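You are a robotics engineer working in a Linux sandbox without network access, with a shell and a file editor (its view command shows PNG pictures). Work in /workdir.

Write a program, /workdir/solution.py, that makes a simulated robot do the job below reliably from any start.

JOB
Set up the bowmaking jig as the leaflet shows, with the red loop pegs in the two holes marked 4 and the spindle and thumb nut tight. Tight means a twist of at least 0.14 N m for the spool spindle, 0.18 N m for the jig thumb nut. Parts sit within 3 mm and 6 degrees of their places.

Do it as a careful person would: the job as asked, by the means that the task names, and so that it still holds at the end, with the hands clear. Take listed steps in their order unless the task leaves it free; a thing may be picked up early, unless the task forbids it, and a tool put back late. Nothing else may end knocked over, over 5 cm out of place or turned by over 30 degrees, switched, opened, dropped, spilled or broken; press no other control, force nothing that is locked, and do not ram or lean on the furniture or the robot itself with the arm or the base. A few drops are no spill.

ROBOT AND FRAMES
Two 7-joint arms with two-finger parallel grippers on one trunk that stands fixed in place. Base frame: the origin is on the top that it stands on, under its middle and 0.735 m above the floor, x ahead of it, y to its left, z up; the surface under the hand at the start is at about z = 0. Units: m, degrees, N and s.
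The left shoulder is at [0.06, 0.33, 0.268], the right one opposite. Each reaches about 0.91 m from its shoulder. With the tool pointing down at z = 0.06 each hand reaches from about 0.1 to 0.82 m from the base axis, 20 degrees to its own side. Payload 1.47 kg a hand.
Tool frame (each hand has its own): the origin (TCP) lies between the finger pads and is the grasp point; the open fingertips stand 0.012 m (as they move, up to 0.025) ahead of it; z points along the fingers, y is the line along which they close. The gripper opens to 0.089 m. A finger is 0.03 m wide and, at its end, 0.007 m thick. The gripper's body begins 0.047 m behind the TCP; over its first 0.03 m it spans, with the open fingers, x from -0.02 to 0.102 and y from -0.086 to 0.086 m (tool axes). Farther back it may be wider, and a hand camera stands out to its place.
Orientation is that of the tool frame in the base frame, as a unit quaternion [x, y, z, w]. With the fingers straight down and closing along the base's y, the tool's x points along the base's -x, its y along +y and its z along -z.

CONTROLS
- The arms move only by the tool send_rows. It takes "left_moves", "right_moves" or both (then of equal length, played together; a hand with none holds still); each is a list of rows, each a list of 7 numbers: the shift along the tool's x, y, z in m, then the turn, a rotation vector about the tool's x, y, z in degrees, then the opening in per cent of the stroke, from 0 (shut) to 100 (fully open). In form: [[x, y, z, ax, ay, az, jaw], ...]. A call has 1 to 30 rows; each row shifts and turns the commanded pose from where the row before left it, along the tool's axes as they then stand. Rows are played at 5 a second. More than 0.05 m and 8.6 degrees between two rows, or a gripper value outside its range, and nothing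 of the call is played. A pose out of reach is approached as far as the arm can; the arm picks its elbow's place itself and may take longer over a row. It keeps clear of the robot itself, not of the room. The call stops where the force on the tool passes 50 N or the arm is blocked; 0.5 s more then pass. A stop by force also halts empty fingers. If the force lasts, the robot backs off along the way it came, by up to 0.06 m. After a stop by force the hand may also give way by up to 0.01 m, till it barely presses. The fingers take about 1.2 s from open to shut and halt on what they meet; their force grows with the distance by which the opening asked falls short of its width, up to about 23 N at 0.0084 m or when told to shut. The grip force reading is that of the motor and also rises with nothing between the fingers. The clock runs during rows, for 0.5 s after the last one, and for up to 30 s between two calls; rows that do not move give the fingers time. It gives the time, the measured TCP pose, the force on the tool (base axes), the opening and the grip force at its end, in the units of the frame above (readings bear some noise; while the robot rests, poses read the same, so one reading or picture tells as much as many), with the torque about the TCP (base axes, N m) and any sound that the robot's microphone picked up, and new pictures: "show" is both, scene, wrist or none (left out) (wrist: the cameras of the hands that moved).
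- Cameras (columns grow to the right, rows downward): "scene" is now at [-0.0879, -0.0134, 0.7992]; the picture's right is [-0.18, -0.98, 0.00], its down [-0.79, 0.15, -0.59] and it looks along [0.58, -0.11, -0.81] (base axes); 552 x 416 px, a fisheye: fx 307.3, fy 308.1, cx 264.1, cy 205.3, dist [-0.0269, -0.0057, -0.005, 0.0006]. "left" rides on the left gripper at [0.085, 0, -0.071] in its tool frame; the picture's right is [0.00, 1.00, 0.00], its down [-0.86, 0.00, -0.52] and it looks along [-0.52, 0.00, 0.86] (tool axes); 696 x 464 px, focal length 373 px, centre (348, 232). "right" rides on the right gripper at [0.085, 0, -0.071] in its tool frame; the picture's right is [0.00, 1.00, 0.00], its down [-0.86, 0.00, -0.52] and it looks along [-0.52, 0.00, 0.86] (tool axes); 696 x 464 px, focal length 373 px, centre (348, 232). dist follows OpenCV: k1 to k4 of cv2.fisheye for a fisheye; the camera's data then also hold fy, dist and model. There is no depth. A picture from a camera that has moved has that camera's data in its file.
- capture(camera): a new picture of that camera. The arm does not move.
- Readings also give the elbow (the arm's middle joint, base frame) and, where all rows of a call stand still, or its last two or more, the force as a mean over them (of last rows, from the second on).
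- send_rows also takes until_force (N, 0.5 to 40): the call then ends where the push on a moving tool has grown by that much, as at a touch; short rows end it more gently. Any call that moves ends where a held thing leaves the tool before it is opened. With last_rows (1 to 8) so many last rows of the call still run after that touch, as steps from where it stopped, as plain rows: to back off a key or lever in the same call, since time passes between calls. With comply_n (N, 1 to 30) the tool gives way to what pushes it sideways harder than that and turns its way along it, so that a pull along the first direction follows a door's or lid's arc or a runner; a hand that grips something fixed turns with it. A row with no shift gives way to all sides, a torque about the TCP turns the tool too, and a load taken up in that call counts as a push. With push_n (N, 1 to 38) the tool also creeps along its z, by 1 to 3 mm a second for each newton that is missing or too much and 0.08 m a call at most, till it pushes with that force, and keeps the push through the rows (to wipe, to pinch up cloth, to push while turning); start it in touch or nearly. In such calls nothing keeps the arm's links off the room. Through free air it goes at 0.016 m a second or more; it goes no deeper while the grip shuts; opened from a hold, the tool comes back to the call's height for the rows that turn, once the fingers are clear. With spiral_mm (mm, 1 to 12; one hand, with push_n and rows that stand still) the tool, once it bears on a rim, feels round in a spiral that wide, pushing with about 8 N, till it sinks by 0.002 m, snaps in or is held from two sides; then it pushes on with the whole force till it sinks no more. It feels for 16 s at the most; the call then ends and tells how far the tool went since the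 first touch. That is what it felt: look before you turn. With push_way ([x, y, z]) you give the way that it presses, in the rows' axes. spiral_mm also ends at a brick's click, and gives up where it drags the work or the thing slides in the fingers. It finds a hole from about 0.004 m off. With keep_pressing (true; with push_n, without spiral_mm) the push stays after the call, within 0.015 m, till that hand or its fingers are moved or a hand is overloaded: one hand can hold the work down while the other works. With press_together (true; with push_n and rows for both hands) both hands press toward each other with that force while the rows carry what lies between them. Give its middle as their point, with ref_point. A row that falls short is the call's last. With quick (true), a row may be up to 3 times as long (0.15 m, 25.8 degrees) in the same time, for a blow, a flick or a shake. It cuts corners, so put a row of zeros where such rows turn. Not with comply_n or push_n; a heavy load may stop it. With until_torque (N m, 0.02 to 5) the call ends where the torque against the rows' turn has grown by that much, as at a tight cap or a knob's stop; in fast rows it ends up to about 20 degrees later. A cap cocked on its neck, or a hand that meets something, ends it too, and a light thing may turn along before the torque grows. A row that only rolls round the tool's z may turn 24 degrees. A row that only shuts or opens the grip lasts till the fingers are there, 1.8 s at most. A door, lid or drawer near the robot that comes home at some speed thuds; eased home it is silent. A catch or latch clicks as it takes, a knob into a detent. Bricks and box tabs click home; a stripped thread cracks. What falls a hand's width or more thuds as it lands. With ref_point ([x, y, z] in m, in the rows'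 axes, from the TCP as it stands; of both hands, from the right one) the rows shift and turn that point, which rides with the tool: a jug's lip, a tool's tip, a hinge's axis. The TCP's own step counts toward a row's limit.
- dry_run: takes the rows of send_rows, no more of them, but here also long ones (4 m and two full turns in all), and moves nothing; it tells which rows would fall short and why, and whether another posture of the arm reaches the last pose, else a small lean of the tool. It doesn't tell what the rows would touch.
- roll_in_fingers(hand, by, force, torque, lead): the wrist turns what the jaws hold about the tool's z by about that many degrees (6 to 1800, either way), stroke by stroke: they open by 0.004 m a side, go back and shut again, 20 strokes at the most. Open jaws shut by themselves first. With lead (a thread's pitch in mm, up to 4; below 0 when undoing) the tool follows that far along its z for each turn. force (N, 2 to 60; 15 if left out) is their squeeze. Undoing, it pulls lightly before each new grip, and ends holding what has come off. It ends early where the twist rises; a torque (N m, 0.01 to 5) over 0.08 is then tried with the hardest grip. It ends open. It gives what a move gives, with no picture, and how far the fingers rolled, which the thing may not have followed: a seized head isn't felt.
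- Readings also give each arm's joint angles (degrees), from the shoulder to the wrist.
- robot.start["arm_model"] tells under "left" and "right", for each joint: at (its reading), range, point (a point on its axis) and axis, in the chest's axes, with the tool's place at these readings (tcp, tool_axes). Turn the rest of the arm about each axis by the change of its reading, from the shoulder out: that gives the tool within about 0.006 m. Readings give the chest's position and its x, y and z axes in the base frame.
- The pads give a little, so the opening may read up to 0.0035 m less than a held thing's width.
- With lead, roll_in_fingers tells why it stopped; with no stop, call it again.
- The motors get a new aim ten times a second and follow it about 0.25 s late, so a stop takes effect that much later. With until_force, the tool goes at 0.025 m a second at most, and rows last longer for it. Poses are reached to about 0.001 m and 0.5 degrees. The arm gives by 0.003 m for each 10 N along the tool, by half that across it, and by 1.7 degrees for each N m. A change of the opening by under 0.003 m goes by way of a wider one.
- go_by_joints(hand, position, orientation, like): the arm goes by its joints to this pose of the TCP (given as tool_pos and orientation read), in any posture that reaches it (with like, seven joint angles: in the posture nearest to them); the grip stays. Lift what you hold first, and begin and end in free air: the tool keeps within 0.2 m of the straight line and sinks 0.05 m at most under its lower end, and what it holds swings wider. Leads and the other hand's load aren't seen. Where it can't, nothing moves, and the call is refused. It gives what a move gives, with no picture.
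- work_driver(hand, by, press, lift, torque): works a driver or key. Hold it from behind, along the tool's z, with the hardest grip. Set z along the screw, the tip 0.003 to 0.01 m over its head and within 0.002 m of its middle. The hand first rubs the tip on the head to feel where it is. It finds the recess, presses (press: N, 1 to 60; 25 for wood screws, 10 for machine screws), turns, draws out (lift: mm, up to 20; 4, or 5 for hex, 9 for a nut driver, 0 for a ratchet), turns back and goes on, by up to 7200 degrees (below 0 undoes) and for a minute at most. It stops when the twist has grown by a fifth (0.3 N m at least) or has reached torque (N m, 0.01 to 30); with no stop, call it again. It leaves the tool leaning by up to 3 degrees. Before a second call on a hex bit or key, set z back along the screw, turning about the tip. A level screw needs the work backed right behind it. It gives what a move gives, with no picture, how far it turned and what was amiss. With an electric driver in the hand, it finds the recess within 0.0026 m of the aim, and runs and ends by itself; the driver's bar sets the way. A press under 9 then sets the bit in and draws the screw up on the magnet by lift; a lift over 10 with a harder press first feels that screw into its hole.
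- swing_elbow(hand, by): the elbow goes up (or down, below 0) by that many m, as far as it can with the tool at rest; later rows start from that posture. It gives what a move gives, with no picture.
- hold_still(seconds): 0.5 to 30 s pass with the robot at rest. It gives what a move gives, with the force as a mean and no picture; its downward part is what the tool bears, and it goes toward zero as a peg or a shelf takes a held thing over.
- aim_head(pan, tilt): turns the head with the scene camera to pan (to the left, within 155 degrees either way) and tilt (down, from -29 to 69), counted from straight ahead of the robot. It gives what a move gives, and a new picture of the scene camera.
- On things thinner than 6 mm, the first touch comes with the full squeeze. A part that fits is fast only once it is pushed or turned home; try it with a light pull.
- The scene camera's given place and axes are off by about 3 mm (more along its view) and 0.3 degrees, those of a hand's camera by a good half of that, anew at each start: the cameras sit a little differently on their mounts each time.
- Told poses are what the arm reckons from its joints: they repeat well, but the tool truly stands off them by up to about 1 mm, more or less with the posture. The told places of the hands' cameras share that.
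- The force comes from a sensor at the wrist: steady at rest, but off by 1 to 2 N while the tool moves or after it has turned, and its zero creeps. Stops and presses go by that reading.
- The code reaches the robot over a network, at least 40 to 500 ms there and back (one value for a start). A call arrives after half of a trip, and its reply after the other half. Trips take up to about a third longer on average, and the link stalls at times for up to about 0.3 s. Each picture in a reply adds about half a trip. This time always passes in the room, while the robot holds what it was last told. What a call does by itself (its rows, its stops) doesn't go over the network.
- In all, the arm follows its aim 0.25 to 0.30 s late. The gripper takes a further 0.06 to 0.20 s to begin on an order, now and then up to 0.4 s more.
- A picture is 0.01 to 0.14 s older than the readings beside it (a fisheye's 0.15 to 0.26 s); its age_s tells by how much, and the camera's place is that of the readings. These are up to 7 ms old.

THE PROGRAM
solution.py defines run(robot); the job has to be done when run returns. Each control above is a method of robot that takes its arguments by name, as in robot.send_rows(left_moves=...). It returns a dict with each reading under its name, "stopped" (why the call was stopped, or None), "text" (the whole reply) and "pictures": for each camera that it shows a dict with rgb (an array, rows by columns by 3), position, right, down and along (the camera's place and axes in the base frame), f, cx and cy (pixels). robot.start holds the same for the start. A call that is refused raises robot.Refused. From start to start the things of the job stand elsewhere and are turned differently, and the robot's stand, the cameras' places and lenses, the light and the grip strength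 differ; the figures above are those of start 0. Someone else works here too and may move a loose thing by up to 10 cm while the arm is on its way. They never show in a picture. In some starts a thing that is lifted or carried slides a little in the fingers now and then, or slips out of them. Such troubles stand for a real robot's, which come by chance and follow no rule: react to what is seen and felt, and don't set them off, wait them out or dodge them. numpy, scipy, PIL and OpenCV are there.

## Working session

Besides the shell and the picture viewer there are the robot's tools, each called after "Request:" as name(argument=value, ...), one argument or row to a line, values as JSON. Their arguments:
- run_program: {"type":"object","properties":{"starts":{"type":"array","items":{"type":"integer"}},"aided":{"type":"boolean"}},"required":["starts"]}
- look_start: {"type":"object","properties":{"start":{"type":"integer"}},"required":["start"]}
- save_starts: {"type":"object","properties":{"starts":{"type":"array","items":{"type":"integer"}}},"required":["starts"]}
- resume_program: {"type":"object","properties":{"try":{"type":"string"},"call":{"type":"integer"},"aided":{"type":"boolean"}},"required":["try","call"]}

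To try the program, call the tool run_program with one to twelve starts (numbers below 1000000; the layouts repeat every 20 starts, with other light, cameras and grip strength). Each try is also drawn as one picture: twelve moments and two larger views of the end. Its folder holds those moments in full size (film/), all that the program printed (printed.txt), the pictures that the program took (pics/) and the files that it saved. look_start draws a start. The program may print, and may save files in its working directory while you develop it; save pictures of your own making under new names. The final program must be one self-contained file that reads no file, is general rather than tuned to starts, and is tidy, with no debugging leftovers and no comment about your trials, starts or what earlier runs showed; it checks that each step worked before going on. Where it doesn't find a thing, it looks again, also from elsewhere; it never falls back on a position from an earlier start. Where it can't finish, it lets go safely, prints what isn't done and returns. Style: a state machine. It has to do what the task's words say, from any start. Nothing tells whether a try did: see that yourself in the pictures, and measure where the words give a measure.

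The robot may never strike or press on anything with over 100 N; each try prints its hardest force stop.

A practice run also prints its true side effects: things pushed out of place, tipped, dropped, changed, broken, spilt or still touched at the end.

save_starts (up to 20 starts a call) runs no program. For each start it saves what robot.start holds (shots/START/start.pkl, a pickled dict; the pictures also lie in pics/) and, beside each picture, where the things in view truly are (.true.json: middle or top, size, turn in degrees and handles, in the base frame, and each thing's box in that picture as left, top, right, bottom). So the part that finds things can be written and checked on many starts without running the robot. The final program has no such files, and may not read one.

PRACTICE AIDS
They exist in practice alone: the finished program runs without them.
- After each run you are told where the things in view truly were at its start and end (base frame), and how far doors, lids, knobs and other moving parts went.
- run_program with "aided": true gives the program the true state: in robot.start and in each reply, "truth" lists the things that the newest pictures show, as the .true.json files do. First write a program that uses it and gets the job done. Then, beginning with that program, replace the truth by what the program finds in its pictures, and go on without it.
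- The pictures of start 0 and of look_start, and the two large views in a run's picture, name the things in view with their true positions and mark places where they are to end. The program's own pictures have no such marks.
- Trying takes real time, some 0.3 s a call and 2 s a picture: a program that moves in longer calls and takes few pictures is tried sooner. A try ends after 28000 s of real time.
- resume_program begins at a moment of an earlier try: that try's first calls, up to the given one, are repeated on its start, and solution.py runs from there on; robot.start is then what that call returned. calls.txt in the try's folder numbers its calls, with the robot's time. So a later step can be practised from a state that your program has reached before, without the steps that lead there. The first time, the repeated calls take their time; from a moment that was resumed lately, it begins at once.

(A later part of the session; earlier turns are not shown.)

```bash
        guess = np.clip([-self.sign * bearing, -10, 130, 0, 65, self.sign * twist], *limits)
        solved = optimize.least_squares(miss, guess, bounds=limits, x_scale=30, max_nfev=25, gtol=1e-3)
        elbow = to_outer(motions(solved.x)[3], self.pivots[3])
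        return np.insert(solved.x, 2, 0.0) if solved.cost < 0.02 and elbow[1] < LEFT_ELBOW_LIMIT else None

    def can_reach(self, *poses):
        return all(self.posture(pose) is not None for pose in poses)

    def rows(self, path, stride, degrees=8.0):
        rows, last = [], self.pose
        for goal in path:
            step = step_between(last, goal)
            count = int(max(np.linalg.norm(step[:3]) / stride, np.linalg.norm(step[3:]) / degrees)) + 1
            poses = [last @ from_step(step * i / count) for i in range(count + 1)]
            rows += [step_between(a, b).tolist() for a, b in zip(poses, poses[1:])]
            last = goal
        return [[*row, 100 * self.opening / STROKE] for row in rows]

    def send(self, rows, **options):
        """Play rows; tells whether they ended at a touch that was asked for."""
        for first in range(0, len(rows), 30):
            self.reply = self.robot.send_rows(**{f"{self.side}_moves": rows[first:first + 30]}, **options)
            stopped = self.reply["stopped"]
            if self.load and (self.width < self.load.width - 0.005 or "left the tool" in (stopped or "")):
                self.load = self.held = None
                raise Trouble("the part slipped out of the fingers")
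            if stopped and "as was asked" not in stopped:
                raise Trouble(stopped)
            if stopped:
                return True
        return False

    def move(self, *path, stride=0.04, **options):
        touched = self.send(self.rows([*path, path[-1]], stride), **options)
        if not touched and distance(self.pose, path[-1]) > 0.005:
            raise Trouble(f"the {self.side} arm fell short")
        return touched

    def feel_to(self, goal, stride=0.004, force=4.0):
        """Go straight and slowly; tells whether something was touched on the way."""
        return self.move(goal, stride=stride, until_force=force)

    def settle(self, goal):
        """Work off the small error with which a move ends."""
        for _ in range(4):
            error = step_between(self.pose, goal)
            if np.linalg.norm(error[:3]) < 0.0003:
                return
            self.move(self.pose @ from_step(0.6 * error))

    def set_opening(self, opening):
        self.opening = float(np.clip(opening, 0.0, STROKE))
        self.send(self.rows([self.pose], 1.0))

    def let_go(self):
        self.load = self.held = None
        self.set_opening(self.width + 0.012)

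    def rehearse(self, *path):
        reply = self.robot.dry_run(**{f"{self.side}_moves": self.rows(path, 2.0, 170.0)})
        if "fall short" in reply["text"]:
            raise Trouble(reply["text"])

    def route(self, goal, height):
        """Poses from above here to above the goal, curving round the shoulder without winding up the wrist."""
        start, goal = at_least(self.pose, height), at_least(goal, height)
        a, b = self.polar(start), self.polar(goal)
        wrist = self.sign * self.read("joint angles")[6]
        a[3] = wrist + wrap(a[3] - wrist)
        count = int(max(distance(start, goal) / 0.015, abs(b[3] - a[3] + b[0] - a[0]) / 7,
                        angle_between(start[:3, 2], goal[:3, 2]) / 7)) + 2
        path = []
        for share in np.linspace(0, 1, count):
            bearing, reach, z, twist = a + share * (b - a)
            fingers = start[:3, 2] + share * (goal[:3, 2] - start[:3, 2])
            position = self.pivots[0] * [1, 1, 0] + reach * direction(bearing) + z * UP
            path.append(frame(position, swing(-UP, fingers) @ tool_rotation(bearing + twist)))
        return path

    def travel(self, goal, relief):
        """Go up, across and down to the goal, as low as clears everything."""
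        points = hand_points(round(self.width, 3))
        if self.load:
            points = np.vstack([points, *self.load.rims(self.held)])
        for height in np.arange(0.05, 0.35, 0.01):
            path = self.route(goal, height)
            if all(relief.gap(pose, points) > 0.012 for pose in path):
                break
        else:
            raise Trouble("no way across is clear")
        self.rehearse(*path[:-1:len(path) // 12 + 1], path[-1], goal)
        if distance(self.pose, path[0]) > 0.001:
            self.move(path[0])
        self.move(*path[2:-1:2], path[-1], degrees=8.0) if False else self.move(*path[1:])
        if distance(path[-1], goal) > 0.001 and self.feel_to(goal, stride=0.01):
            raise Trouble("something is in the way")

    def fly(self, goal):
        """Take the empty hand to a high goal by the joints, which also brings the elbow back up."""
        if self.pose[2, 3] < FLIGHT_HEIGHT - 0.01:
            self.move(at_least(self.pose, FLIGHT_HEIGHT))
        angles = self.posture(goal)
        if angles is None:
            raise Trouble(f"the {self.side} arm has no posture for this pose")
        orientation = Rotation.from_matrix(goal[:3, :3]).as_quat()
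        self.reply = self.robot.go_by_joints(hand=self.side, position=goal[:3, 3].tolist(),
                                             orientation=orientation.tolist(), like=angles.tolist())
        if self.reply["stopped"]:
            raise Trouble(self.reply["stopped"])

    def park(self):
        goal = frame([0.42, 0.37, 0.32], tool_rotation(0)) if self.side == "left" else \
            frame([0.2, -0.68, 0.32], tool_rotation(-70))
        if distance(self.pose, goal) > 0.01:
            self.fly(goal)

    def look(self, board=None):
        """A picture taken at rest; with the board's frame, its colours are measured too."""
        self.reply = self.robot.hold_still(seconds=0.5)
        picture = Picture(self.robot.capture(camera=self.side)["pictures"][self.side], self.mount, self.width)
        if board is not None:
            picture.balance(board)
        return picture


E
python3 - <<'E'
s=open('/workdir/dev/s4_arm.py').read()
s=s.replace("        self.move(*path[2:-1:2], path[-1], degrees=8.0) if False else self.move(*path[1:])\n","        self.move(*path[1:])\n")
s=s.replace("count = int(max(distance(start, goal) / 0.015,","count = int(max(distance(start, goal) / 0.022,")
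open('/workdir/dev/s4_arm.py','w').write(s)
E
cat > dev/s5_task.py <<'E'
# ---------------------------------------------------------------- planning

FINGER_ROOM = 0.014  # how much wider than a part the fingers open round it
PROBE_OFFSET = 0.01  # how far beside its hole a part first touches down, to learn its height in the fingers


@dataclass
class Plan:
    """How a part is to be moved: to its seat, or first to a place from which it can be gripped better."""

    arm: Arm
    pose: np.ndarray  # of the part, where it is
    grasp: np.ndarray  # of the tool
    target: np.ndarray  # of the part, where it goes
    rotation: np.ndarray  # of the tool there
    to_seat: bool


def tool_for(held, rotation, target):
    """The tool pose, turned about as `rotation`, that gives a held part the foot and the axis of `target`."""
    rotation = swing(rotation @ held[:3, 2], target[:3, 2]) @ rotation
    return frame(target[:3, 3] - rotation @ held[:3, 3], rotation)


def viewpoints(arm, point, relief, away, lowest=0.0):
    """Tool poses from which the camera sees the point from this far away, the handiest first."""
    views = []
    for yaw, lean in product(range(0, 360, 20), (0, -15, 15)):
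        camera = frame(np.zeros(3), tool_rotation(yaw, lean)) @ CAMERA
        pose = frame(point - away * camera[:3, 2] - camera[:3, 3], tool_rotation(yaw, lean))
        if pose[2, 3] >= lowest and relief.gap(pose, hand_points(STROKE)) > 0.02:
            views.append((arm.effort(pose) + abs(lean) / 5 + 20 * blocked(relief, pose, point), pose))
    return (pose for _, pose in sorted(views, key=lambda view: view[0]) if arm.can_reach(pose))


def blocked(relief, tool, point):
    """Whether something stands between the camera and the point."""
    way = to_outer(tool, CAMERA[:3, 3]) - point
    return relief.gap(frame(point), np.arange(0.03, np.linalg.norm(way), 0.003)[:, None] * unit(way)) < 0


def grasps(part, pose):
    """Ways to take the part between the pads, as (cost, lean against its axis, part pose, tool pose)."""
    depth = fingertip(part.width) - min(0.013, part.grip - 0.002)
    for end in (pose, part.reversed(pose))[:1 + part.reversible]:
        axis, upright = end[:3, 2], tilt(end) < 4
        for yaw, lean in product(range(0, 360, 15), range(-135, 136, 15) if tilt(end) > 60 else range(-45, 46, 15)):
            rotation = swing(UP, axis) @ tool_rotation(yaw + (0 if upright else heading(axis)), lean)
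            if tilt(end) > 120 or rotation[2, 2] > -0.5 or abs(rotation[2, 1]) > 0.2:
                continue
            depths = np.arange(depth, fingertip(part.width) - 0.002, 0.003)
            for aside, deep in product((0, 0.006, -0.006, 0.011, -0.011), depths):
                tcp = to_outer(end, UP * part.grip) - rotation @ [aside, 0, deep]
                cost = abs(lean) / 3 + 800 * abs(aside) + 800 * (deep - depth) + 40 * abs(rotation[2, 1])
                yield cost + tilt(frame(tcp, -rotation)) / 10, lean, end, frame(tcp, rotation)


class Planner:
    """Chooses the arm, the grasp and the way of placing for one part."""

    def __init__(self, bench, step, pose, shunned):
        self.bench, self.step, self.part, self.pose, self.shunned = bench, step, step.part, pose, shunned
        self.tight, self.roomy = (bench.relief(margin, without=pose) for margin in (0.002, 0.007))
        self.points = hand_points(self.part.width, min(STROKE, self.part.width + FINGER_ROOM))
        self.spots = bench.free_spots()

    def usable(self, arm, tool, gap):
        tried = any(arm is other and distance(tool, bad) < 0.02 and np.linalg.norm(step_between(tool, bad)[3:]) < 25
                    for other, bad in self.shunned)
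        return (not tried and self.tight.gap(tool, self.points) > gap
                and arm.can_reach(tool, shifted(tool, 0.07 * UP)))

    def first_usable(self, arm, held, options):
        """Of (cost, target, tool rotation), the cheapest that the arm can manage, or None."""
        tools = [(cost, target, tool_for(held, rotation, target)) for cost, target, rotation in options]
        for _, target, tool in sorted(tools, key=lambda option: option[0] + arm.effort(option[2]))[:30]:
            if self.usable(arm, tool, 0.0005):
                return target, tool[:3, :3]
        return None

    def at_seat(self, arm, held, lean):
        """The camera should look across the jig, so as to see its holes, and past what already stands there."""
        seat, options = self.step.pose(arm.jig), []
        entry = self.step.pose(arm.jig, self.step.entry + 0.002)
        for yaw in range(-180, 180, 15):
            rotation = tool_rotation(heading(arm.jig[:3, 0]) + yaw, lean)
            hidden = blocked(self.tight, tool_for(held, rotation, entry), entry[:3, 3])
            options.append((8 * abs(direction(yaw)[1]) + 20 * hidden, seat, rotation))
        return self.first_usable(arm, held, options)

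    def on_board(self, arm, held, lean):
        """Upright at a free spot if the grasp allows; else on its side, with its top toward the arm."""
        def remoteness(spot):
            return np.linalg.norm(spot - self.pose[:3, 3]) + 3 * abs(arm.polar(frame(spot))[1] - 0.42)

        options = []
        for spot in sorted(self.spots, key=remoteness)[:24:4]:
            for yaw in range(0, 360, 30):
                if abs(lean) <= 60:
                    options.append((10 * remoteness(spot), frame(spot), tool_rotation(yaw, lean)))
                else:
                    lying = frame(np.zeros(3), turn(UP * yaw) @ turn([0, self.part.lying, 0]))
                    target = shifted(lying, spot - self.part.middle(lying) * [1, 1, 0] - UP * self.part.lowest(lying))
                    outward = direction(yaw) @ unit(spot - arm.pivots[0])
                    options.append((10 * remoteness(spot) + 10 * outward, target,
                                    lying[:3, :3] @ tool_rotation(0 if lean < 0 else 180, lean)))
        return self.first_usable(arm, held, options)

    def plan(self, arms):
        options = []
        for (cost, lean, end, tool), arm in product(grasps(self.part, self.pose), arms):
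            square = lean == 0 and tilt(end) < 4 and abs(to_inner(tool, end[:3, 3])[0]) < 0.001
            to_seat = square or (bool(self.part.sunk) and abs(lean) <= 60)
            cost += arm.effort(tool) + (0 if to_seat else 30 if abs(lean) <= 60 else 80)
            if self.tight.gap(tool, self.points[::9]) > 0.001:
                cost += 6 * (self.roomy.gap(tool, self.points[::9]) < 0.001)
                options.append((cost + to_seat * 20 * arm.polar(self.step.pose(arm.jig))[1], arm, lean, end, tool, to_seat))
        hopeless = set()
        for _, arm, lean, end, tool, to_seat in sorted(options, key=lambda option: option[0]):
            held = np.linalg.inv(tool) @ end
            pick, place = (arm, *tool[:3, :3].round(3).flat), (arm, lean, *held[:3, 3].round(3))
            if pick in hopeless or place in hopeless or self.tight.gap(tool, self.points) < 0.001:
                continue
            if not self.usable(arm, tool, 0.001):
                hopeless.add(pick)
            elif placing := (self.at_seat if to_seat else self.on_board)(arm, held, lean):
                return Plan(arm, end, tool, *placing, to_seat)
            else:
                hopeless.add(place)
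        return None


# ---------------------------------------------------------------- the job

SURVEY_SPOTS = ((0.46, 0.27), (0.28, 0.27), (0.36, 0.08))  # for the left hand; mirrored for the right
SEARCH_OFFSETS = [np.zeros(3)] * 2 + [0.001 * direction(60 * k) for k in range(6)] + \
    [0.002 * direction(30 * k) for k in range(12)]
MOST_SETBACKS = 8  # in one step


class State(Enum):
    FIND_JIG = auto()
    SURVEY = auto()
    CHOOSE = auto()
    LOCATE = auto()
    PICK = auto()
    SET_DOWN = auto()
    INSERT = auto()
    SCREW = auto()
    TIGHTEN = auto()
    CHECK = auto()
    INSPECT = auto()
    RECOVER = auto()
    FINISH = auto()
    END = auto()


class Job:
    """The state machine. Each state has a method of its name, which returns the next state."""

    def __init__(self, robot):
        self.robot = robot
        self.arms = [Arm(robot, "right"), Arm(robot, "left")]
        self.arm = self.arms[0]  # the one at work; the other is parked
        self.bench = self.plan = None
        self.shunned = []  # tool poses that gave trouble in this step
        self.heading_for = None
        self.setbacks = self.sweeps = 0

    @property
    def step(self):
        return next((step for step in STEPS if step not in self.bench.done), None)

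    def run(self):
        state = State.FIND_JIG
        while state is not State.END:
            try:
                state = getattr(self, state.name.lower())()
            except (Trouble, self.robot.Refused) as trouble:
                print(f"{state.name}: {trouble}")
                self.setbacks += 1
                state = State.RECOVER if self.setbacks <= MOST_SETBACKS else State.FINISH

    # -- looking

    def use(self, arm):
        for other in self.arms:
            if other is not arm:
                other.park()
        self.arm = arm

    def sweep(self):
        """Pictures of the whole table from both hands; each further sweep looks from other sides."""
        yaw = (0, 60, -60)[self.sweeps % 3]
        self.sweeps += 1
        pictures = []
        for arm in sorted(self.arms, key=lambda arm: arm is not self.arm):
            self.use(arm)
            arm.set_opening(STROKE)
            for x, y in SURVEY_SPOTS:
                pose = frame([x, arm.sign * y, 0.32], tool_rotation(arm.sign * yaw, 15))
                if arm.can_reach(pose):
                    arm.fly(pose)
                    pictures.append(arm.look())
        return pictures

    def calibrate(self, arm, jig):
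        """See the jig from three sides, which tells both its place and how the camera sits on the hand."""
        self.use(arm)
        bearing, pictures = arm.polar(jig)[0], []
        arm.fly(frame([*jig[:2, 3], FLIGHT_HEIGHT], tool_rotation(bearing - 120)))
        for twist, height in ((-120, 0.18), (0, 0.2), (120, 0.18)):
            goal = frame([*jig[:2, 3], height], tool_rotation(bearing + twist))
            arm.move(*arm.route(goal, 0.0))
            pictures.append(arm.look())
        arm.jig, clarity = fit_jig(pictures, jig, [], [0.004, 0.004, 0.0005, 0.1, 0.1, 1.5], 8,
                                   np.array([0.002, 0.002, 0.003, 0.2, 0.2, 0.2]))
        if clarity < 0.35:
            raise Trouble("the jig is not where it was seen")
        arm.mount = pictures[0].mount

    def follow_jig(self, picture, covered=()):
        """Update the jig's place from the holes in a picture taken over it."""
        covered = [step.spot for step in self.bench.done] + list(covered)
        jig, clarity = fit_jig([picture], self.arm.jig, covered, [0.002, 0.002, 0, 0, 0, 0.4], 6)
        if clarity < 0.3:
            raise Trouble("the jig's holes are not where they were")
        self.arm.jig = self.bench.jig = jig

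    def view(self, point, away, unlike=None):
        """Look at a point with the empty hand; with `unlike`, from another side than that picture."""
        arm, relief = self.arm, self.bench.relief(0.012)
        for pose in viewpoints(arm, point, relief, away):
            side = heading(to_outer(pose, CAMERA[:3, 3]) - point)
            if unlike is None and arm.can_reach(at_least(pose, FLIGHT_HEIGHT)):
                arm.fly(at_least(pose, FLIGHT_HEIGHT))
            elif unlike is None or abs(wrap(side - heading(unlike.eye - point))) < 70:
                continue
            arm.travel(pose, relief)
            return arm.look(self.bench.board)
        raise Trouble("there is no place to look from")

    def watch_load(self, along):
        """Measure how the part sits in the fingers; `along` is how unsure its height there is."""
        arm, picture = self.arm, self.arm.look(self.bench.board)
        pose = arm.pose @ arm.held
        starts = [shifted(pose, -UP * slide) for slide in np.arange(0, 4 * along, 0.004)]
        fits = [fit_part(arm.load, start, [picture], [0.0015, 0.0003, along, 0.3, 2, 0], 0.002) for start in starts]
        seen, clarity = max(fits, key=lambda fit: fit[1] - 5 * distance(fit[0], pose))
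        if clarity > 0.2:
            arm.held = np.linalg.inv(arm.pose) @ seen
        return picture

    def seen_height(self, step, picture):
        """How far over its seat the picture shows the step's part, or None if it isn't on its spot."""
        seat = step.pose(self.arm.jig)
        starts = [shifted(seat, UP * rise) for rise in (0.0, 0.005, 0.01)]
        pose, quality = best_fit(step.part, starts, [picture], [0.0004, 0.0004, 0.003, 0.5, 0.5, 0], 0.002)
        return pose[2, 3] - seat[2, 3] if quality > 0.2 and np.linalg.norm((pose - seat)[:2, 3]) < 0.002 else None

    # -- states

    def find_jig(self):
        pictures = self.sweep()
        jig = find_jig(pictures)
        if jig is None:
            raise Trouble("the jig is not in sight")
        for arm in self.arms[::-1]:
            self.calibrate(arm, jig)
        self.bench = Bench(self.arm.jig)
        return State.SURVEY

    def survey(self):
        self.sweeps -= self.setbacks == 0
        pictures = self.sweep()
        for picture in pictures:
            picture.balance(self.bench.board)
        for part in self.bench.loose:
            if self.bench.missing(part):
                self.bench.note(part, self.bench.search(part, pictures))
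        return State.CHOOSE

    def choose(self):
        if self.step is None:
            return State.INSPECT
        poses = self.bench.loose[self.step.part]
        if not poses:
            raise Trouble(f"no {self.step.part.name} is in sight")
        for pose in sorted(poses, key=lambda pose: (tilt(pose) < 15, distance(pose, self.step.pose(self.bench.jig)))):
            if plan := Planner(self.bench, self.step, pose, self.shunned).plan(self.arms):
                self.plan, self.sighting = plan, pose
                self.use(plan.arm)
                return State.LOCATE
        raise Trouble(f"the {self.step.part.name} cannot be gripped where it is")

    def locate(self):
        """Look at the part closely from two sides; it may have been moved since it was seen."""
        arm, part, bench = self.arm, self.step.part, self.bench
        arm.set_opening(STROKE)
        point = part.middle(self.sighting)
        pictures = [self.view(point, 0.3)]
        if seen := bench.search(part, pictures, near=point):
            point = min(map(part.middle, seen), key=lambda middle: np.linalg.norm(middle - point))
        pictures.append(self.view(point, 0.23, unlike=pictures[0]))
        seen = sorted(bench.search(part, pictures, near=point), key=lambda pose: np.linalg.norm(part.middle(pose) - point))
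        bench.forget(part, self.sighting)
        if not seen:
            raise Trouble(f"the {part.name} is not where it was seen")
        bench.note(part, seen)
        self.sighting, self.pictures = seen[0], pictures
        self.plan = Planner(bench, self.step, self.sighting, self.shunned).plan([arm])
        if self.plan is None:
            self.setbacks += 1
            return State.CHOOSE if self.setbacks <= MOST_SETBACKS else State.FINISH
        return State.PICK

    def pick(self):
        arm, part, plan = self.arm, self.step.part, self.plan
        relief = self.bench.relief(0.012)
        opening = min(STROKE, part.width + FINGER_ROOM)
        above = shifted(plan.grasp, UP * max(0.02, 0.014 - relief.gap(plan.grasp, hand_points(opening, STROKE))))
        self.heading_for = plan.grasp
        arm.travel(above, relief)
        arm.rehearse(plan.grasp)
        picture = arm.look(self.bench.board)
        loose = 3 * (tilt(plan.pose) > 0.5)
        pose, _ = fit_part(part, plan.pose, self.pictures + [picture], [0.001, 0.001, 0.001, loose, loose, 0], 0.002)
        if colour_match(part, pose, [picture]) < 0.4 * colour_match(part, pose, self.pictures):
            self.heading_for = None
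            raise Trouble(f"the {part.name} has been moved")
        grip = UP * part.grip
        grasp = shifted(plan.grasp, to_outer(pose, grip) - to_outer(plan.pose, grip))
        grasp = shifted(grasp, UP * max(0.0, plan.grasp[2, 3] - 0.001 - grasp[2, 3]))
        arm.set_opening(opening)
        if arm.feel_to(shifted(grasp, 0.006 * UP), force=5):
            raise Trouble("the fingers met something on the way down")
        arm.settle(shifted(grasp, 0.006 * UP))
        if arm.feel_to(grasp, stride=0.002):
            arm.move(shifted(arm.pose, 0.001 * UP))
        held = np.linalg.inv(arm.pose) @ pose
        arm.set_opening(0.0)
        if abs(arm.width - part.width) > 0.0035:
            raise Trouble(f"the fingers did not close on the {part.name}")
        axis = unit(held[:3, 2] * [1, 0, 1])
        foot = to_outer(held, grip) * [1, 0, 1] - part.grip * axis
        arm.load, arm.held = part, frame(foot, turn([0, np.degrees(np.arctan2(axis[0], axis[2])), 0]))
        self.bench.forget(part, self.sighting)
        if arm.feel_to(shifted(arm.pose, UP * (part.sunk + 0.015)), force=10):
            raise Trouble(f"the {part.name} is stuck")
        return State.INSERT if plan.to_seat else State.SET_DOWN

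    def set_down(self):
        arm, part, plan = self.arm, self.step.part, self.plan
        self.heading_for = tool_for(arm.held, plan.rotation, plan.target)
        arm.travel(shifted(self.heading_for, 0.02 * UP), self.bench.relief(0.012))
        self.watch_load(0.003)
        tool = tool_for(arm.held, plan.rotation, plan.target)
        if not (arm.feel_to(shifted(tool, 0.005 * UP)) or arm.feel_to(shifted(tool, -0.008 * UP), stride=0.0015)):
            raise Trouble("the board was not felt")
        arm.let_go()
        arm.move(shifted(arm.pose, 0.06 * UP), stride=0.015)
        self.bench.note(part, [plan.target])
        self.heading_for = None
        self.setbacks += 1
        return State.CHOOSE if self.setbacks <= MOST_SETBACKS else State.FINISH

    def insert(self):
        """Touch down beside the hole, measure part and jig in one picture, then try the hole and round it."""
        arm, step, rotation = self.arm, self.step, self.plan.rotation

        def tool(height, offset):
            return tool_for(arm.held, rotation, shifted(step.pose(arm.jig, height), offset))

        aside = PROBE_OFFSET * rotation[:, 1]
        self.heading_for = tool(step.seat, 0.0)
        arm.travel(tool(step.entry + 0.025, aside), self.bench.relief(0.012))
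        self.follow_jig(self.watch_load(0.003), [step.spot])
        arm.rehearse(tool(step.seat, 0.0))
        if not (arm.feel_to(tool(step.entry + 0.005, aside), stride=0.002, force=3)
                or arm.feel_to(tool(step.entry - 0.008, aside), stride=0.001, force=3)):
            raise Trouble("the part touched nothing beside its hole")
        rest = step.seat + step.thread
        for attempt, offset in enumerate(SEARCH_OFFSETS):
            if attempt == 0:
                foot = arm.pose @ arm.held
                arm.held = np.linalg.inv(arm.pose) @ shifted(foot, UP * (step.pose(arm.jig, step.entry) - foot)[2, 3])
            arm.move(at_least(arm.pose, tool(step.entry + 0.003, offset)[2, 3]), stride=0.01)
            if attempt < 2:
                arm.move(tool(step.entry + 0.003, aside), stride=0.01)
                self.follow_jig(self.watch_load(0.0002), [step.spot])
            arm.move(tool(step.entry + 0.003, offset), stride=0.005)
            arm.settle(tool(step.entry + 0.002, offset))
            arm.feel_to(tool(rest - 0.003, offset), stride=0.0012, force=3.5)
            height = to_inner(arm.jig, (arm.pose @ arm.held)[:3, 3])[2]
            if height < rest + 0.0015:
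                break
        else:
            raise Trouble("the part does not go in")
        self.heading_for = None
        if step.thread:
            return State.SCREW
        arm.let_go()
        return State.CHECK

    def screw(self):
        """Run the part down its thread till it resists."""
        arm = self.arm
        arm.load = arm.held = None
        rolled = 0.0
        while rolled < 360 * (self.step.thread * 1000 / THREAD_PITCH_MM + 3):
            arm.reply = self.robot.roll_in_fingers(hand=arm.side, by=1080, lead=THREAD_PITCH_MM, torque=0.1, force=15)
            arm.opening = arm.width
            rolled += max(90.0, float(arm.reply.get("fingers rolled", 0)))
            if "stopped:" in arm.reply["text"]:
                return State.TIGHTEN
        raise Trouble("the thread does not take")

    def tighten(self):
        """Grip the part by its widest rim and turn it on by small steps, reading the twist at rest."""
        arm, step = self.arm, self.step
        width = 2 * step.part.radius
        arm.set_opening(width + 0.012)
        seat = step.pose(arm.jig)
        grip = frame(seat[:3, 3] + UP * max(0.003 + fingertip(width), step.part.length - 0.044), arm.pose[:3, :3])
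        for _ in range(3):
            grip = frame(grip[:3, 3], tool_rotation(arm.polar(grip)[0] + 45))
            arm.move(*arm.route(at_least(grip, arm.pose[2, 3]), 0.0))
            if arm.feel_to(grip, stride=0.003):
                arm.move(shifted(arm.pose, 0.001 * UP))
            slack = arm.read("torque")[2]
            arm.set_opening(0.0)
            twist = 0.0
            for _ in range(25):
                arm.move(arm.pose @ from_step([0, 0, 0, 0, 0, 4 if twist > 0.05 else 8]))
                twist = max(twist, slack - arm.read("torque")[2])
                if twist > step.twist + 0.055:
                    break
            arm.let_go()
            if twist > step.twist + 0.025:
                print(f"The {step.part.name} took a twist of {twist:.2f} N m.")
                return State.CHECK
        raise Trouble(f"the {step.part.name} does not get tight")

    def check(self):
        """Draw the hand up and see that the part sits on its seat."""
        arm, step = self.arm, self.step
        seat = step.pose(arm.jig)
        self.bench.note(step.part, [seat])
        arm.move(at_least(arm.pose, seat[2, 3] + step.part.length + 0.05), stride=0.015)
        arm.set_opening(STROKE)
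        picture = self.view(step.part.middle(seat), 0.25)
        self.bench.forget(step.part, seat)
        self.follow_jig(picture, [step.spot])
        rise = self.seen_height(step, picture)
        if rise is None or abs(rise) > 0.0025:
            raise Trouble(f"the {step.part.name} is not on its seat")
        self.bench.done.append(step)
        self.shunned, self.setbacks = [], 0
        print(f"Done: {step.name}.")
        return State.CHOOSE

    def inspect(self):
        return State.FINISH

    def recover(self):
        """Free the hand, draw it up, and look over the table afresh."""
        arm = self.arm
        if self.heading_for is not None:
            self.shunned.append((arm, self.heading_for))
            self.heading_for = None
        self.release()
        return State.SURVEY if self.bench else State.FIND_JIG

    def release(self):
        arm = self.arm
        if arm.load:
            arm.feel_to(shifted(arm.pose, -UP * arm.pose[2, 3]), stride=0.003)
        arm.let_go()
        arm.move(at_least(arm.pose, FLIGHT_HEIGHT), stride=0.02)

    def finish(self):
        for clear in (self.release, self.arm.park):
            try:
                clear()
            except (Trouble, self.robot.Refused) as trouble:
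                print(f"FINISH: {trouble}")
        undone = [step.name for step in STEPS if not self.bench or step not in self.bench.done]
        print("Not done: " + "; ".join(undone) + "." if undone else "The jig is set up.")
        return State.END


def run(robot):
    Job(robot).run()
E
cat > dev/dbg.py <<'E'


# ---- development wrapper (not part of the final program)
import pickle, time
np.set_printoptions(suppress=True, linewidth=200)
_LOG = open('log.txt', 'w') if __name__ != 'solution_check' else None
_KIND = {'tall dowel': DOWEL, 'loop peg': PEG, 'spool spindle': SPINDLE, 'wide ribbon spool': SPOOL, 'tension washer': WASHER, 'jig thumb nut': NUT}
_S = dict(n=0, truth=None, t=0, calls=0, job=None)
def log(*a): print(f"[{_S['t']:.0f}s c{_S['calls']}]", *a, file=_LOG, flush=True)
_print = print
def print(*a, **k):
    if 'file' not in k: log('PRINT', *a)
    if 'file' in k or not str(a[0]).startswith('Done'): _print(*[x[:160] if isinstance(x, str) and 'file' not in k else x for x in a], **k)
class _Robot:
    def __init__(s, r): s.r = r; s.start = r.start; s.Refused = r.Refused
    def __getattr__(s, n):
        def f(**k):
            rep = getattr(s.r, n)(**k); _S['calls'] += 1; _S['t'] = rep.get('time', _S['t'])
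            if n == 'capture': _S['truth'] = rep.get('truth'); _S['data'] = rep['pictures'][k['camera']]
            if n == 'roll_in_fingers': log('  roll', [l for l in rep['text'].split('\n') if l.startswith(('fingers', 'stopped', 'strokes'))], rep[k['hand'] + '_tool_pos'])
            for sd in ('left',):
                if sd + '_elbow' in rep and rep[sd + '_elbow'][1] > 0.455 and _S['calls'] > 3: log('  ELBOW', rep[sd + '_elbow'], rep[sd + '_joint angles'])
            if 'sound' in rep.get('text', ''): log('  SOUND', [l for l in rep['text'].split('\n') if 'sound' in l])
            return rep
        return f
def _true(part, near):
    ts = [t for t in _S['truth'] or [] if _KIND.get(t['name']) is part]
    if not ts: return ''
    t = min(ts, key=lambda t: np.linalg.norm(t['centre'] - near)); return f"est-true {((near - t['centre']) * 1000).round(1)} tilt {t['tilt']}"
def _wrap(cls, name, after):
    f = getattr(cls, name)
    def g(self, *a, **k):
        t = time.process_time(); r = f(self, *a, **k); after(self, a, k, r, time.process_time() - t); return r
    setattr(cls, name, g)
def _look(arm, a, k, r, dt):
    _S['n'] += 1; j = _S['job']
    pickle.dump(dict(_S['data'], truth=_S['truth'], tool=arm.pose, width=arm.width, side=arm.side, mount=arm.mount, jig=arm.jig, held=arm.held,
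                     board=j.bench and j.bench.board), open(f"p{_S['n']:03}.pkl", 'wb'))
    log(f"  look p{_S['n']:03}", arm.side, arm.pose[:3, 3].round(3), 'J', arm.read('joint angles').round(0).astype(int))
_wrap(Arm, 'look', _look)
_wrap(Arm, 'feel_to', lambda arm, a, k, r, dt: r and log('  touch', ((arm.pose[:3, 3] - a[0][:3, 3]) * 1000).round(1), 'z', arm.pose[2, 3].round(4), 'foot', arm.load and to_inner(arm.jig, (arm.pose @ arm.held)[:3, 3]).round(4), 'F', arm.read('wrist_force')))
_wrap(Bench, 'search', lambda b, a, k, r, dt: log('  search', a[0].name, [f"{a[0].middle(p).round(3)} t{tilt(p):.0f} {_true(a[0], a[0].middle(p))}" for p in r], f'{dt:.1f}s'))
_wrap(Planner, 'plan', lambda s, a, k, r, dt: log('  plan', r and (r.arm.side, f'yaw {tool_yaw(r.grasp):.0f} tilt {180 - tilt(r.grasp):.0f}', 'grip', (to_inner(r.grasp, to_outer(r.pose, UP * s.part.grip)) * 1000).round().tolist(), r.to_seat, r.target[:3, 3].round(3).tolist(), f'yaw {tool_yaw(frame(UP, r.rotation)):.0f} tilt {180 - tilt(frame(UP, r.rotation)):.0f}'), f'{dt:.1f}s'))
_wrap(Job, 'watch_load', lambda j, a, k, r, dt: log('  held', (j.arm.held[:3, 3] * 1000).round(1), f'pitch {np.degrees(np.arctan2(j.arm.held[0, 2], -j.arm.held[2, 2])):.1f}', _true(j.arm.load, j.arm.load.middle(j.arm.pose @ j.arm.held))))
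_wrap(Job, 'follow_jig', lambda j, a, k, r, dt: log('  jig', (j.arm.jig[:3, 3] * 1000).round(1), round(heading(j.arm.jig[:, 0]), 2)))
_wrap(Job, 'seen_height', lambda j, a, k, r, dt: log('  rise', r and round(r * 1000, 1), _true(a[0].part, a[0].part.middle(a[0].pose(j.arm.jig)))))
_wrap(Job, 'calibrate', lambda j, a, k, r, dt: log('  cal', a[0].side, (a[0].jig[:3, 3] * 1000).round(1), (a[0].mount[:3, 3] * 1000).round(1)))
for _s in State:
    if _s is not State.END:
        def _mk(f, s):
            def g(self):
                log(s.name)
                pickle.dump(dict(state=s.name, calls=_S['calls']), open('last.pk', 'wb'))
                return f(self)
            return g
        setattr(Job, _s.name.lower(), _mk(getattr(Job, _s.name.lower()), _s))
_fp, _fj, _bf = fit_part, fit_jig, find_parts
def fit_jig(*a, **k):
    r = _fj(*a, **k); log(f'  jigfit {r[1]:.2f}'); return r
def find_parts(*a, **k):
    r = _bf(*a, **k); log('  found', a[0].name, [(round(float(q), 2), a[0].middle(p).round(2).tolist()) for p, q in r]); return r
def run(robot):
    _S['job'] = Job(_Robot(robot)); _S['job'].run()
E
cat > dev/build.sh <<'E'
#!/bin/bash
# build.sh [final]
cd /workdir
cat dev/s1_geom.py dev/s2_things.py dev/s3_vision.py dev/s4_arm.py dev/s5_task.py > solution.py
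[ "$1" = final ] || cat dev/dbg.py $1 >> solution.py
python3 -m py_compile solution.py
E
chmod +x dev/build.sh; sed -i "s/('s1_geom.py','s2_things.py','s3_vision.py')/('s1_geom.py','s2_things.py','s3_vision.py','s4_arm.py','s5_task.py')/" dev/lib.py
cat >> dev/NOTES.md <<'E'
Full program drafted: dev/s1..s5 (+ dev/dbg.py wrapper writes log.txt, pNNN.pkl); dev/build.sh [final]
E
cat > dev/t/plan.py <<'E'
sys=__import__('sys'); sys.path.insert(0,'/workdir/dev')
from lib import *
import json
class R: pass
for s in map(int,sys.argv[1:]):
    r=R(); r.start=raw(f'/workdir/shots/{s}/start.pkl')
    T={(t['name'],tuple(t['centre'])):t for f in glob.glob(f'/workdir/shots/{s}/pics/*.true.json') for t in json.load(open(f))['things']}.values()
    j=[t for t in T if t['name']=='bowmaking jig'][0]['centre']; jig=frame([j[0],j[1]+.04,JIG_TOP])
    arms=[Arm(r,'right'),Arm(r,'left')]; b=Bench(jig)
    for a in arms: a.jig=jig
    for t in T:
        if t['name'] in KIND:
            P=KIND[t['name']]; b.note(P,[P.placed(np.array(t['centre']),turn([0,-t['tilt'],0]))])
    out=[]
    for st in STEPS:
        if not b.loose[st.part]: out.append('?'); b.done.append(st); continue
        pose=min(b.loose[st.part],key=lambda p:distance(p,st.pose(jig))); t0=time.time()
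        p=Planner(b,st,pose,[]).plan(arms)
        if p is None: out.append(f'{st.part.name} NONE {pose[:3,3].round(2)} {time.time()-t0:.0f}s')
        else:
            g=(to_inner(p.grasp,to_outer(p.pose,UP*st.part.grip))*1000).round().astype(int)
            v=next(viewpoints(p.arm,st.part.middle(pose),b.relief(0.012),0.3),None)
            out.append(f"{st.part.name[:4]} {p.arm.side[0]} {tool_yaw(p.grasp):.0f}/{180-tilt(p.grasp):.0f} g{g[0]},{g[2]}>"+('' if p.to_seat else f'TABLE{p.target[:2,3].round(2)}t{tilt(p.target):.0f} ')+f"{tool_yaw(frame(UP,p.rotation)):.0f}/{180-tilt(frame(UP,p.rotation)):.0f}"+(f' {time.time()-t0:.0f}s' if time.time()-t0>4 else '')+(' NOVIEW' if v is None else ''))
        b.forget(st.part,pose); b.done.append(st)
    print(s,' | '.join(out),flush=True)
E
python3 -c "
import sys; sys.path.insert(0,'dev')
from lib import *
print(CAMERA.round(3))"; (python3 dev/t/plan.py 0 2 4 6 8 10 12 14 16 18 > /tmp/pa 2>&1 &  python3 dev/t/plan.py 1 3 5 7 9 11 13 15 17 19 > /tmp/pb 2>&1; wait; cat /tmp/pa /tmp/pb)
```

```text
[[ 0.    -0.854 -0.52   0.085]
 [ 1.     0.     0.     0.   ]
 [ 0.    -0.52   0.854 -0.071]
 [ 0.     0.     0.     1.   ]]
0 dowe l -15/0 g0,12>0/0 | dowe l 0/0 g6,12>-180/0 5s | loop r 60/0 g0,12>0/0 5s | loop l -30/0 g0,12>0/0 4s | spin r 0/0 g0,12>0/0 | spoo r 30/0 g0,9>0/0 | wash r 15/0 g0,22>0/0 | thum r 0/0 g0,21>0/0
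2 dowe l -30/0 g0,12>0/0 | dowe l -15/0 g6,12>-180/0 | loop r 60/0 g0,12>0/0 | loop l -45/0 g0,12>0/0 | spin r 30/0 g0,12>0/0 | spoo r -15/0 g0,9>0/0 | wash r 75/0 g0,22>0/0 | thum r 60/0 g0,21>0/0
4 dowe l -15/0 g0,12>0/0 | dowe l -15/0 g-6,12>0/0 | loop r 60/0 g0,12>0/0 | loop l -45/0 g0,12>0/0 | spin l -75/0 g0,12>0/0 | spoo r -15/0 g0,9>0/0 | wash l -180/24 g0,22>TABLE[ 0.24 -0.06]t0 -60/0 | thum l -30/0 g0,21>0/0
6 dowe l -15/0 g0,12>0/0 | dowe l 0/0 g-6,12>0/0 | loop r 60/0 g0,12>0/0 | loop l -30/0 g0,12>0/0 | spin l 0/56 g-11,15>TABLE[ 0.24 -0.03]t0 -90/45 | spoo r 15/0 g0,9>0/0 | wash r 75/0 g0,22>0/0 | thum l -75/0 g0,21>0/0
8 dowe l 0/0 g0,12>0/0 | dowe l 0/0 g6,12>-180/0 | loop l -30/0 g0,12>0/0 | loop l -15/0 g0,12>0/0 | spin r 60/0 g0,12>0/0 | spoo r 0/0 g0,9>0/0 | washer NONE [0.21 0.02 0.01] 0s | thum r 45/0 g0,21>0/0
10 dowe l 0/0 g0,12>0/0 | dowe l 0/0 g-6,12>0/0 | loop r 75/0 g0,12>0/0 | loop l -30/0 g0,12>0/0 4s | spin r 75/0 g0,12>0/0 | spoo r 60/0 g0,9>0/0 | wash r 0/0 g0,22>0/0 | thum r 15/0 g0,21>0/0
12 dowe l 0/0 g0,12>0/0 | dowe l 15/0 g6,12>-180/0 | loop l -30/0 g0,12>0/0 | loop l -15/0 g0,12>0/0 | spin r 30/0 g0,12>0/0 | spoo r 15/0 g0,9>0/0 | wash r 60/0 g0,22>0/0 | thum l -30/0 g0,21>0/0
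14 dowe l -15/0 g0,12>0/0 | dowe l -15/0 g6,12>-180/0 | loop r 60/0 g0,12>0/0 | loop l -45/0 g0,12>0/0 | spin r 30/0 g0,12>0/0 | spoo l -75/0 g0,9>0/0 | wash r 45/0 g0,22>0/0 | thum r -15/0 g0,21>0/0
16 dowe l 0/0 g0,12>0/0 | dowe l 15/0 g-6,12>0/0 | loop l -30/0 g0,12>0/0 | loop l -15/15 g0,12>0/15 | spin r 60/0 g0,12>0/0 | spoo l -75/0 g0,9>0/0 | wash r 75/0 g0,22>0/0 | thum r 75/0 g0,21>0/0
18 dowe l 0/0 g0,12>0/0 | dowe l 0/0 g6,12>-180/0 | loop l -30/0 g0,12>0/0 | loop l -15/0 g0,12>0/0 | spin r 15/0 g0,12>0/0 | spoo l -75/0 g0,9>0/0 | wash r 75/0 g0,22>0/0 | thum r 0/0 g0,21>0/0
1 dowe l -15/0 g0,12>0/0 | dowe l -15/0 g-6,12>0/0 | loop r 60/0 g0,12>0/0 | loop l -45/0 g0,12>0/0 | spin r 75/0 g0,12>0/0 | spoo r -30/0 g0,9>0/0 | wash l 15/0 g0,22>0/0 | thum l -75/0 g0,21>0/0
3 dowe l 0/0 g0,12>0/0 | dowe l 0/0 g6,12>-180/0 | loop l -30/0 g0,12>0/0 | loop l -15/0 g0,12>0/0 | spin r 60/0 g0,12>0/0 | spoo r 15/0 g0,9>0/0 | wash r 15/0 g0,22>0/0 | thum r 165/0 g0,21>0/0
5 dowe l 0/0 g0,12>0/0 | dowe l 0/0 g-6,12>0/0 | loop r 75/0 g0,12>0/0 | loop l -30/0 g0,12>0/0 | spin r 0/0 g0,12>0/0 | spoo l 0/14 g0,9>TABLE[ 0.24 -0.06]t0 -60/0 | wash r 15/0 g0,22>0/0 | thum r 75/0 g0,21>0/0
7 dowe l -15/0 g0,12>0/0 | dowe l 0/0 g6,12>-180/0 | loop r 60/0 g0,12>0/0 | loop l -30/0 g0,12>0/0 | spin r 0/0 g0,12>0/0 | spoo r 60/0 g0,9>0/0 | wash r 15/0 g0,22>0/0 | thum r 45/0 g0,21>0/0
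9 dowe l -15/0 g0,12>0/0 | dowe l 0/0 g6,12>-180/0 | loop r 60/0 g0,12>0/0 5s | loop l -30/0 g0,12>0/0 | spin r 30/0 g0,12>0/0 | spoo r 15/0 g0,9>0/0 4s | wash r 75/0 g0,22>0/0 | thum r 0/0 g0,21>0/0
11 dowe l 0/0 g0,12>0/0 5s | dowe l 0/0 g-6,12>0/0 | loop r 75/0 g0,12>0/0 | loop l -30/0 g0,12>0/0 | spin r 0/0 g0,12>0/0 | spoo r 15/0 g0,9>0/0 | wash r 0/0 g0,22>0/0 | thumb nut NONE [ 0.16 -0.04  0.01] 0s
13 dowe l -15/0 g0,12>0/0 | dowe l 0/0 g-6,12>0/0 | loop r 60/0 g0,12>0/0 | loop l -30/0 g0,12>0/0 | spin r -15/0 g0,12>0/0 | spoo r 60/0 g0,9>0/0 | wash r 30/0 g0,22>0/0 | thum r 75/0 g0,21>0/0
15 dowe l -15/0 g0,12>0/0 | dowe l -15/0 g6,12>-180/0 | loop r 60/0 g0,12>0/0 | loop l -45/0 g0,12>0/0 | spin l -75/0 g0,12>0/0 | spoo r 0/0 g0,9>0/0 | wash r 60/0 g0,22>0/0 | thum r -120/0 g0,21>0/0
17 dowe l -15/0 g0,12>0/0 | dowe l 0/0 g-6,12>0/0 | loop r 60/0 g0,12>0/0 | loop l -30/0 g0,12>0/0 | spin r 15/0 g0,12>0/0 | spoo l -75/0 g0,9>0/0 | wash r 90/0 g0,22>0/0 | thum r -75/0 g0,21>0/0
19 dowe l -15/0 g0,12>0/0 | dowe l -15/0 g-6,12>0/0 | loop r 60/0 g0,12>0/0 | loop l -45/0 g0,12>0/0 | spin r -15/0 g0,12>0/0 | spoo r 60/0 g0,9>0/0 | wash l -75/0 g0,22>0/0 | thum r -15/15 g11,21>TABLE[ 0.46 -0.44]t0 -30/15
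```

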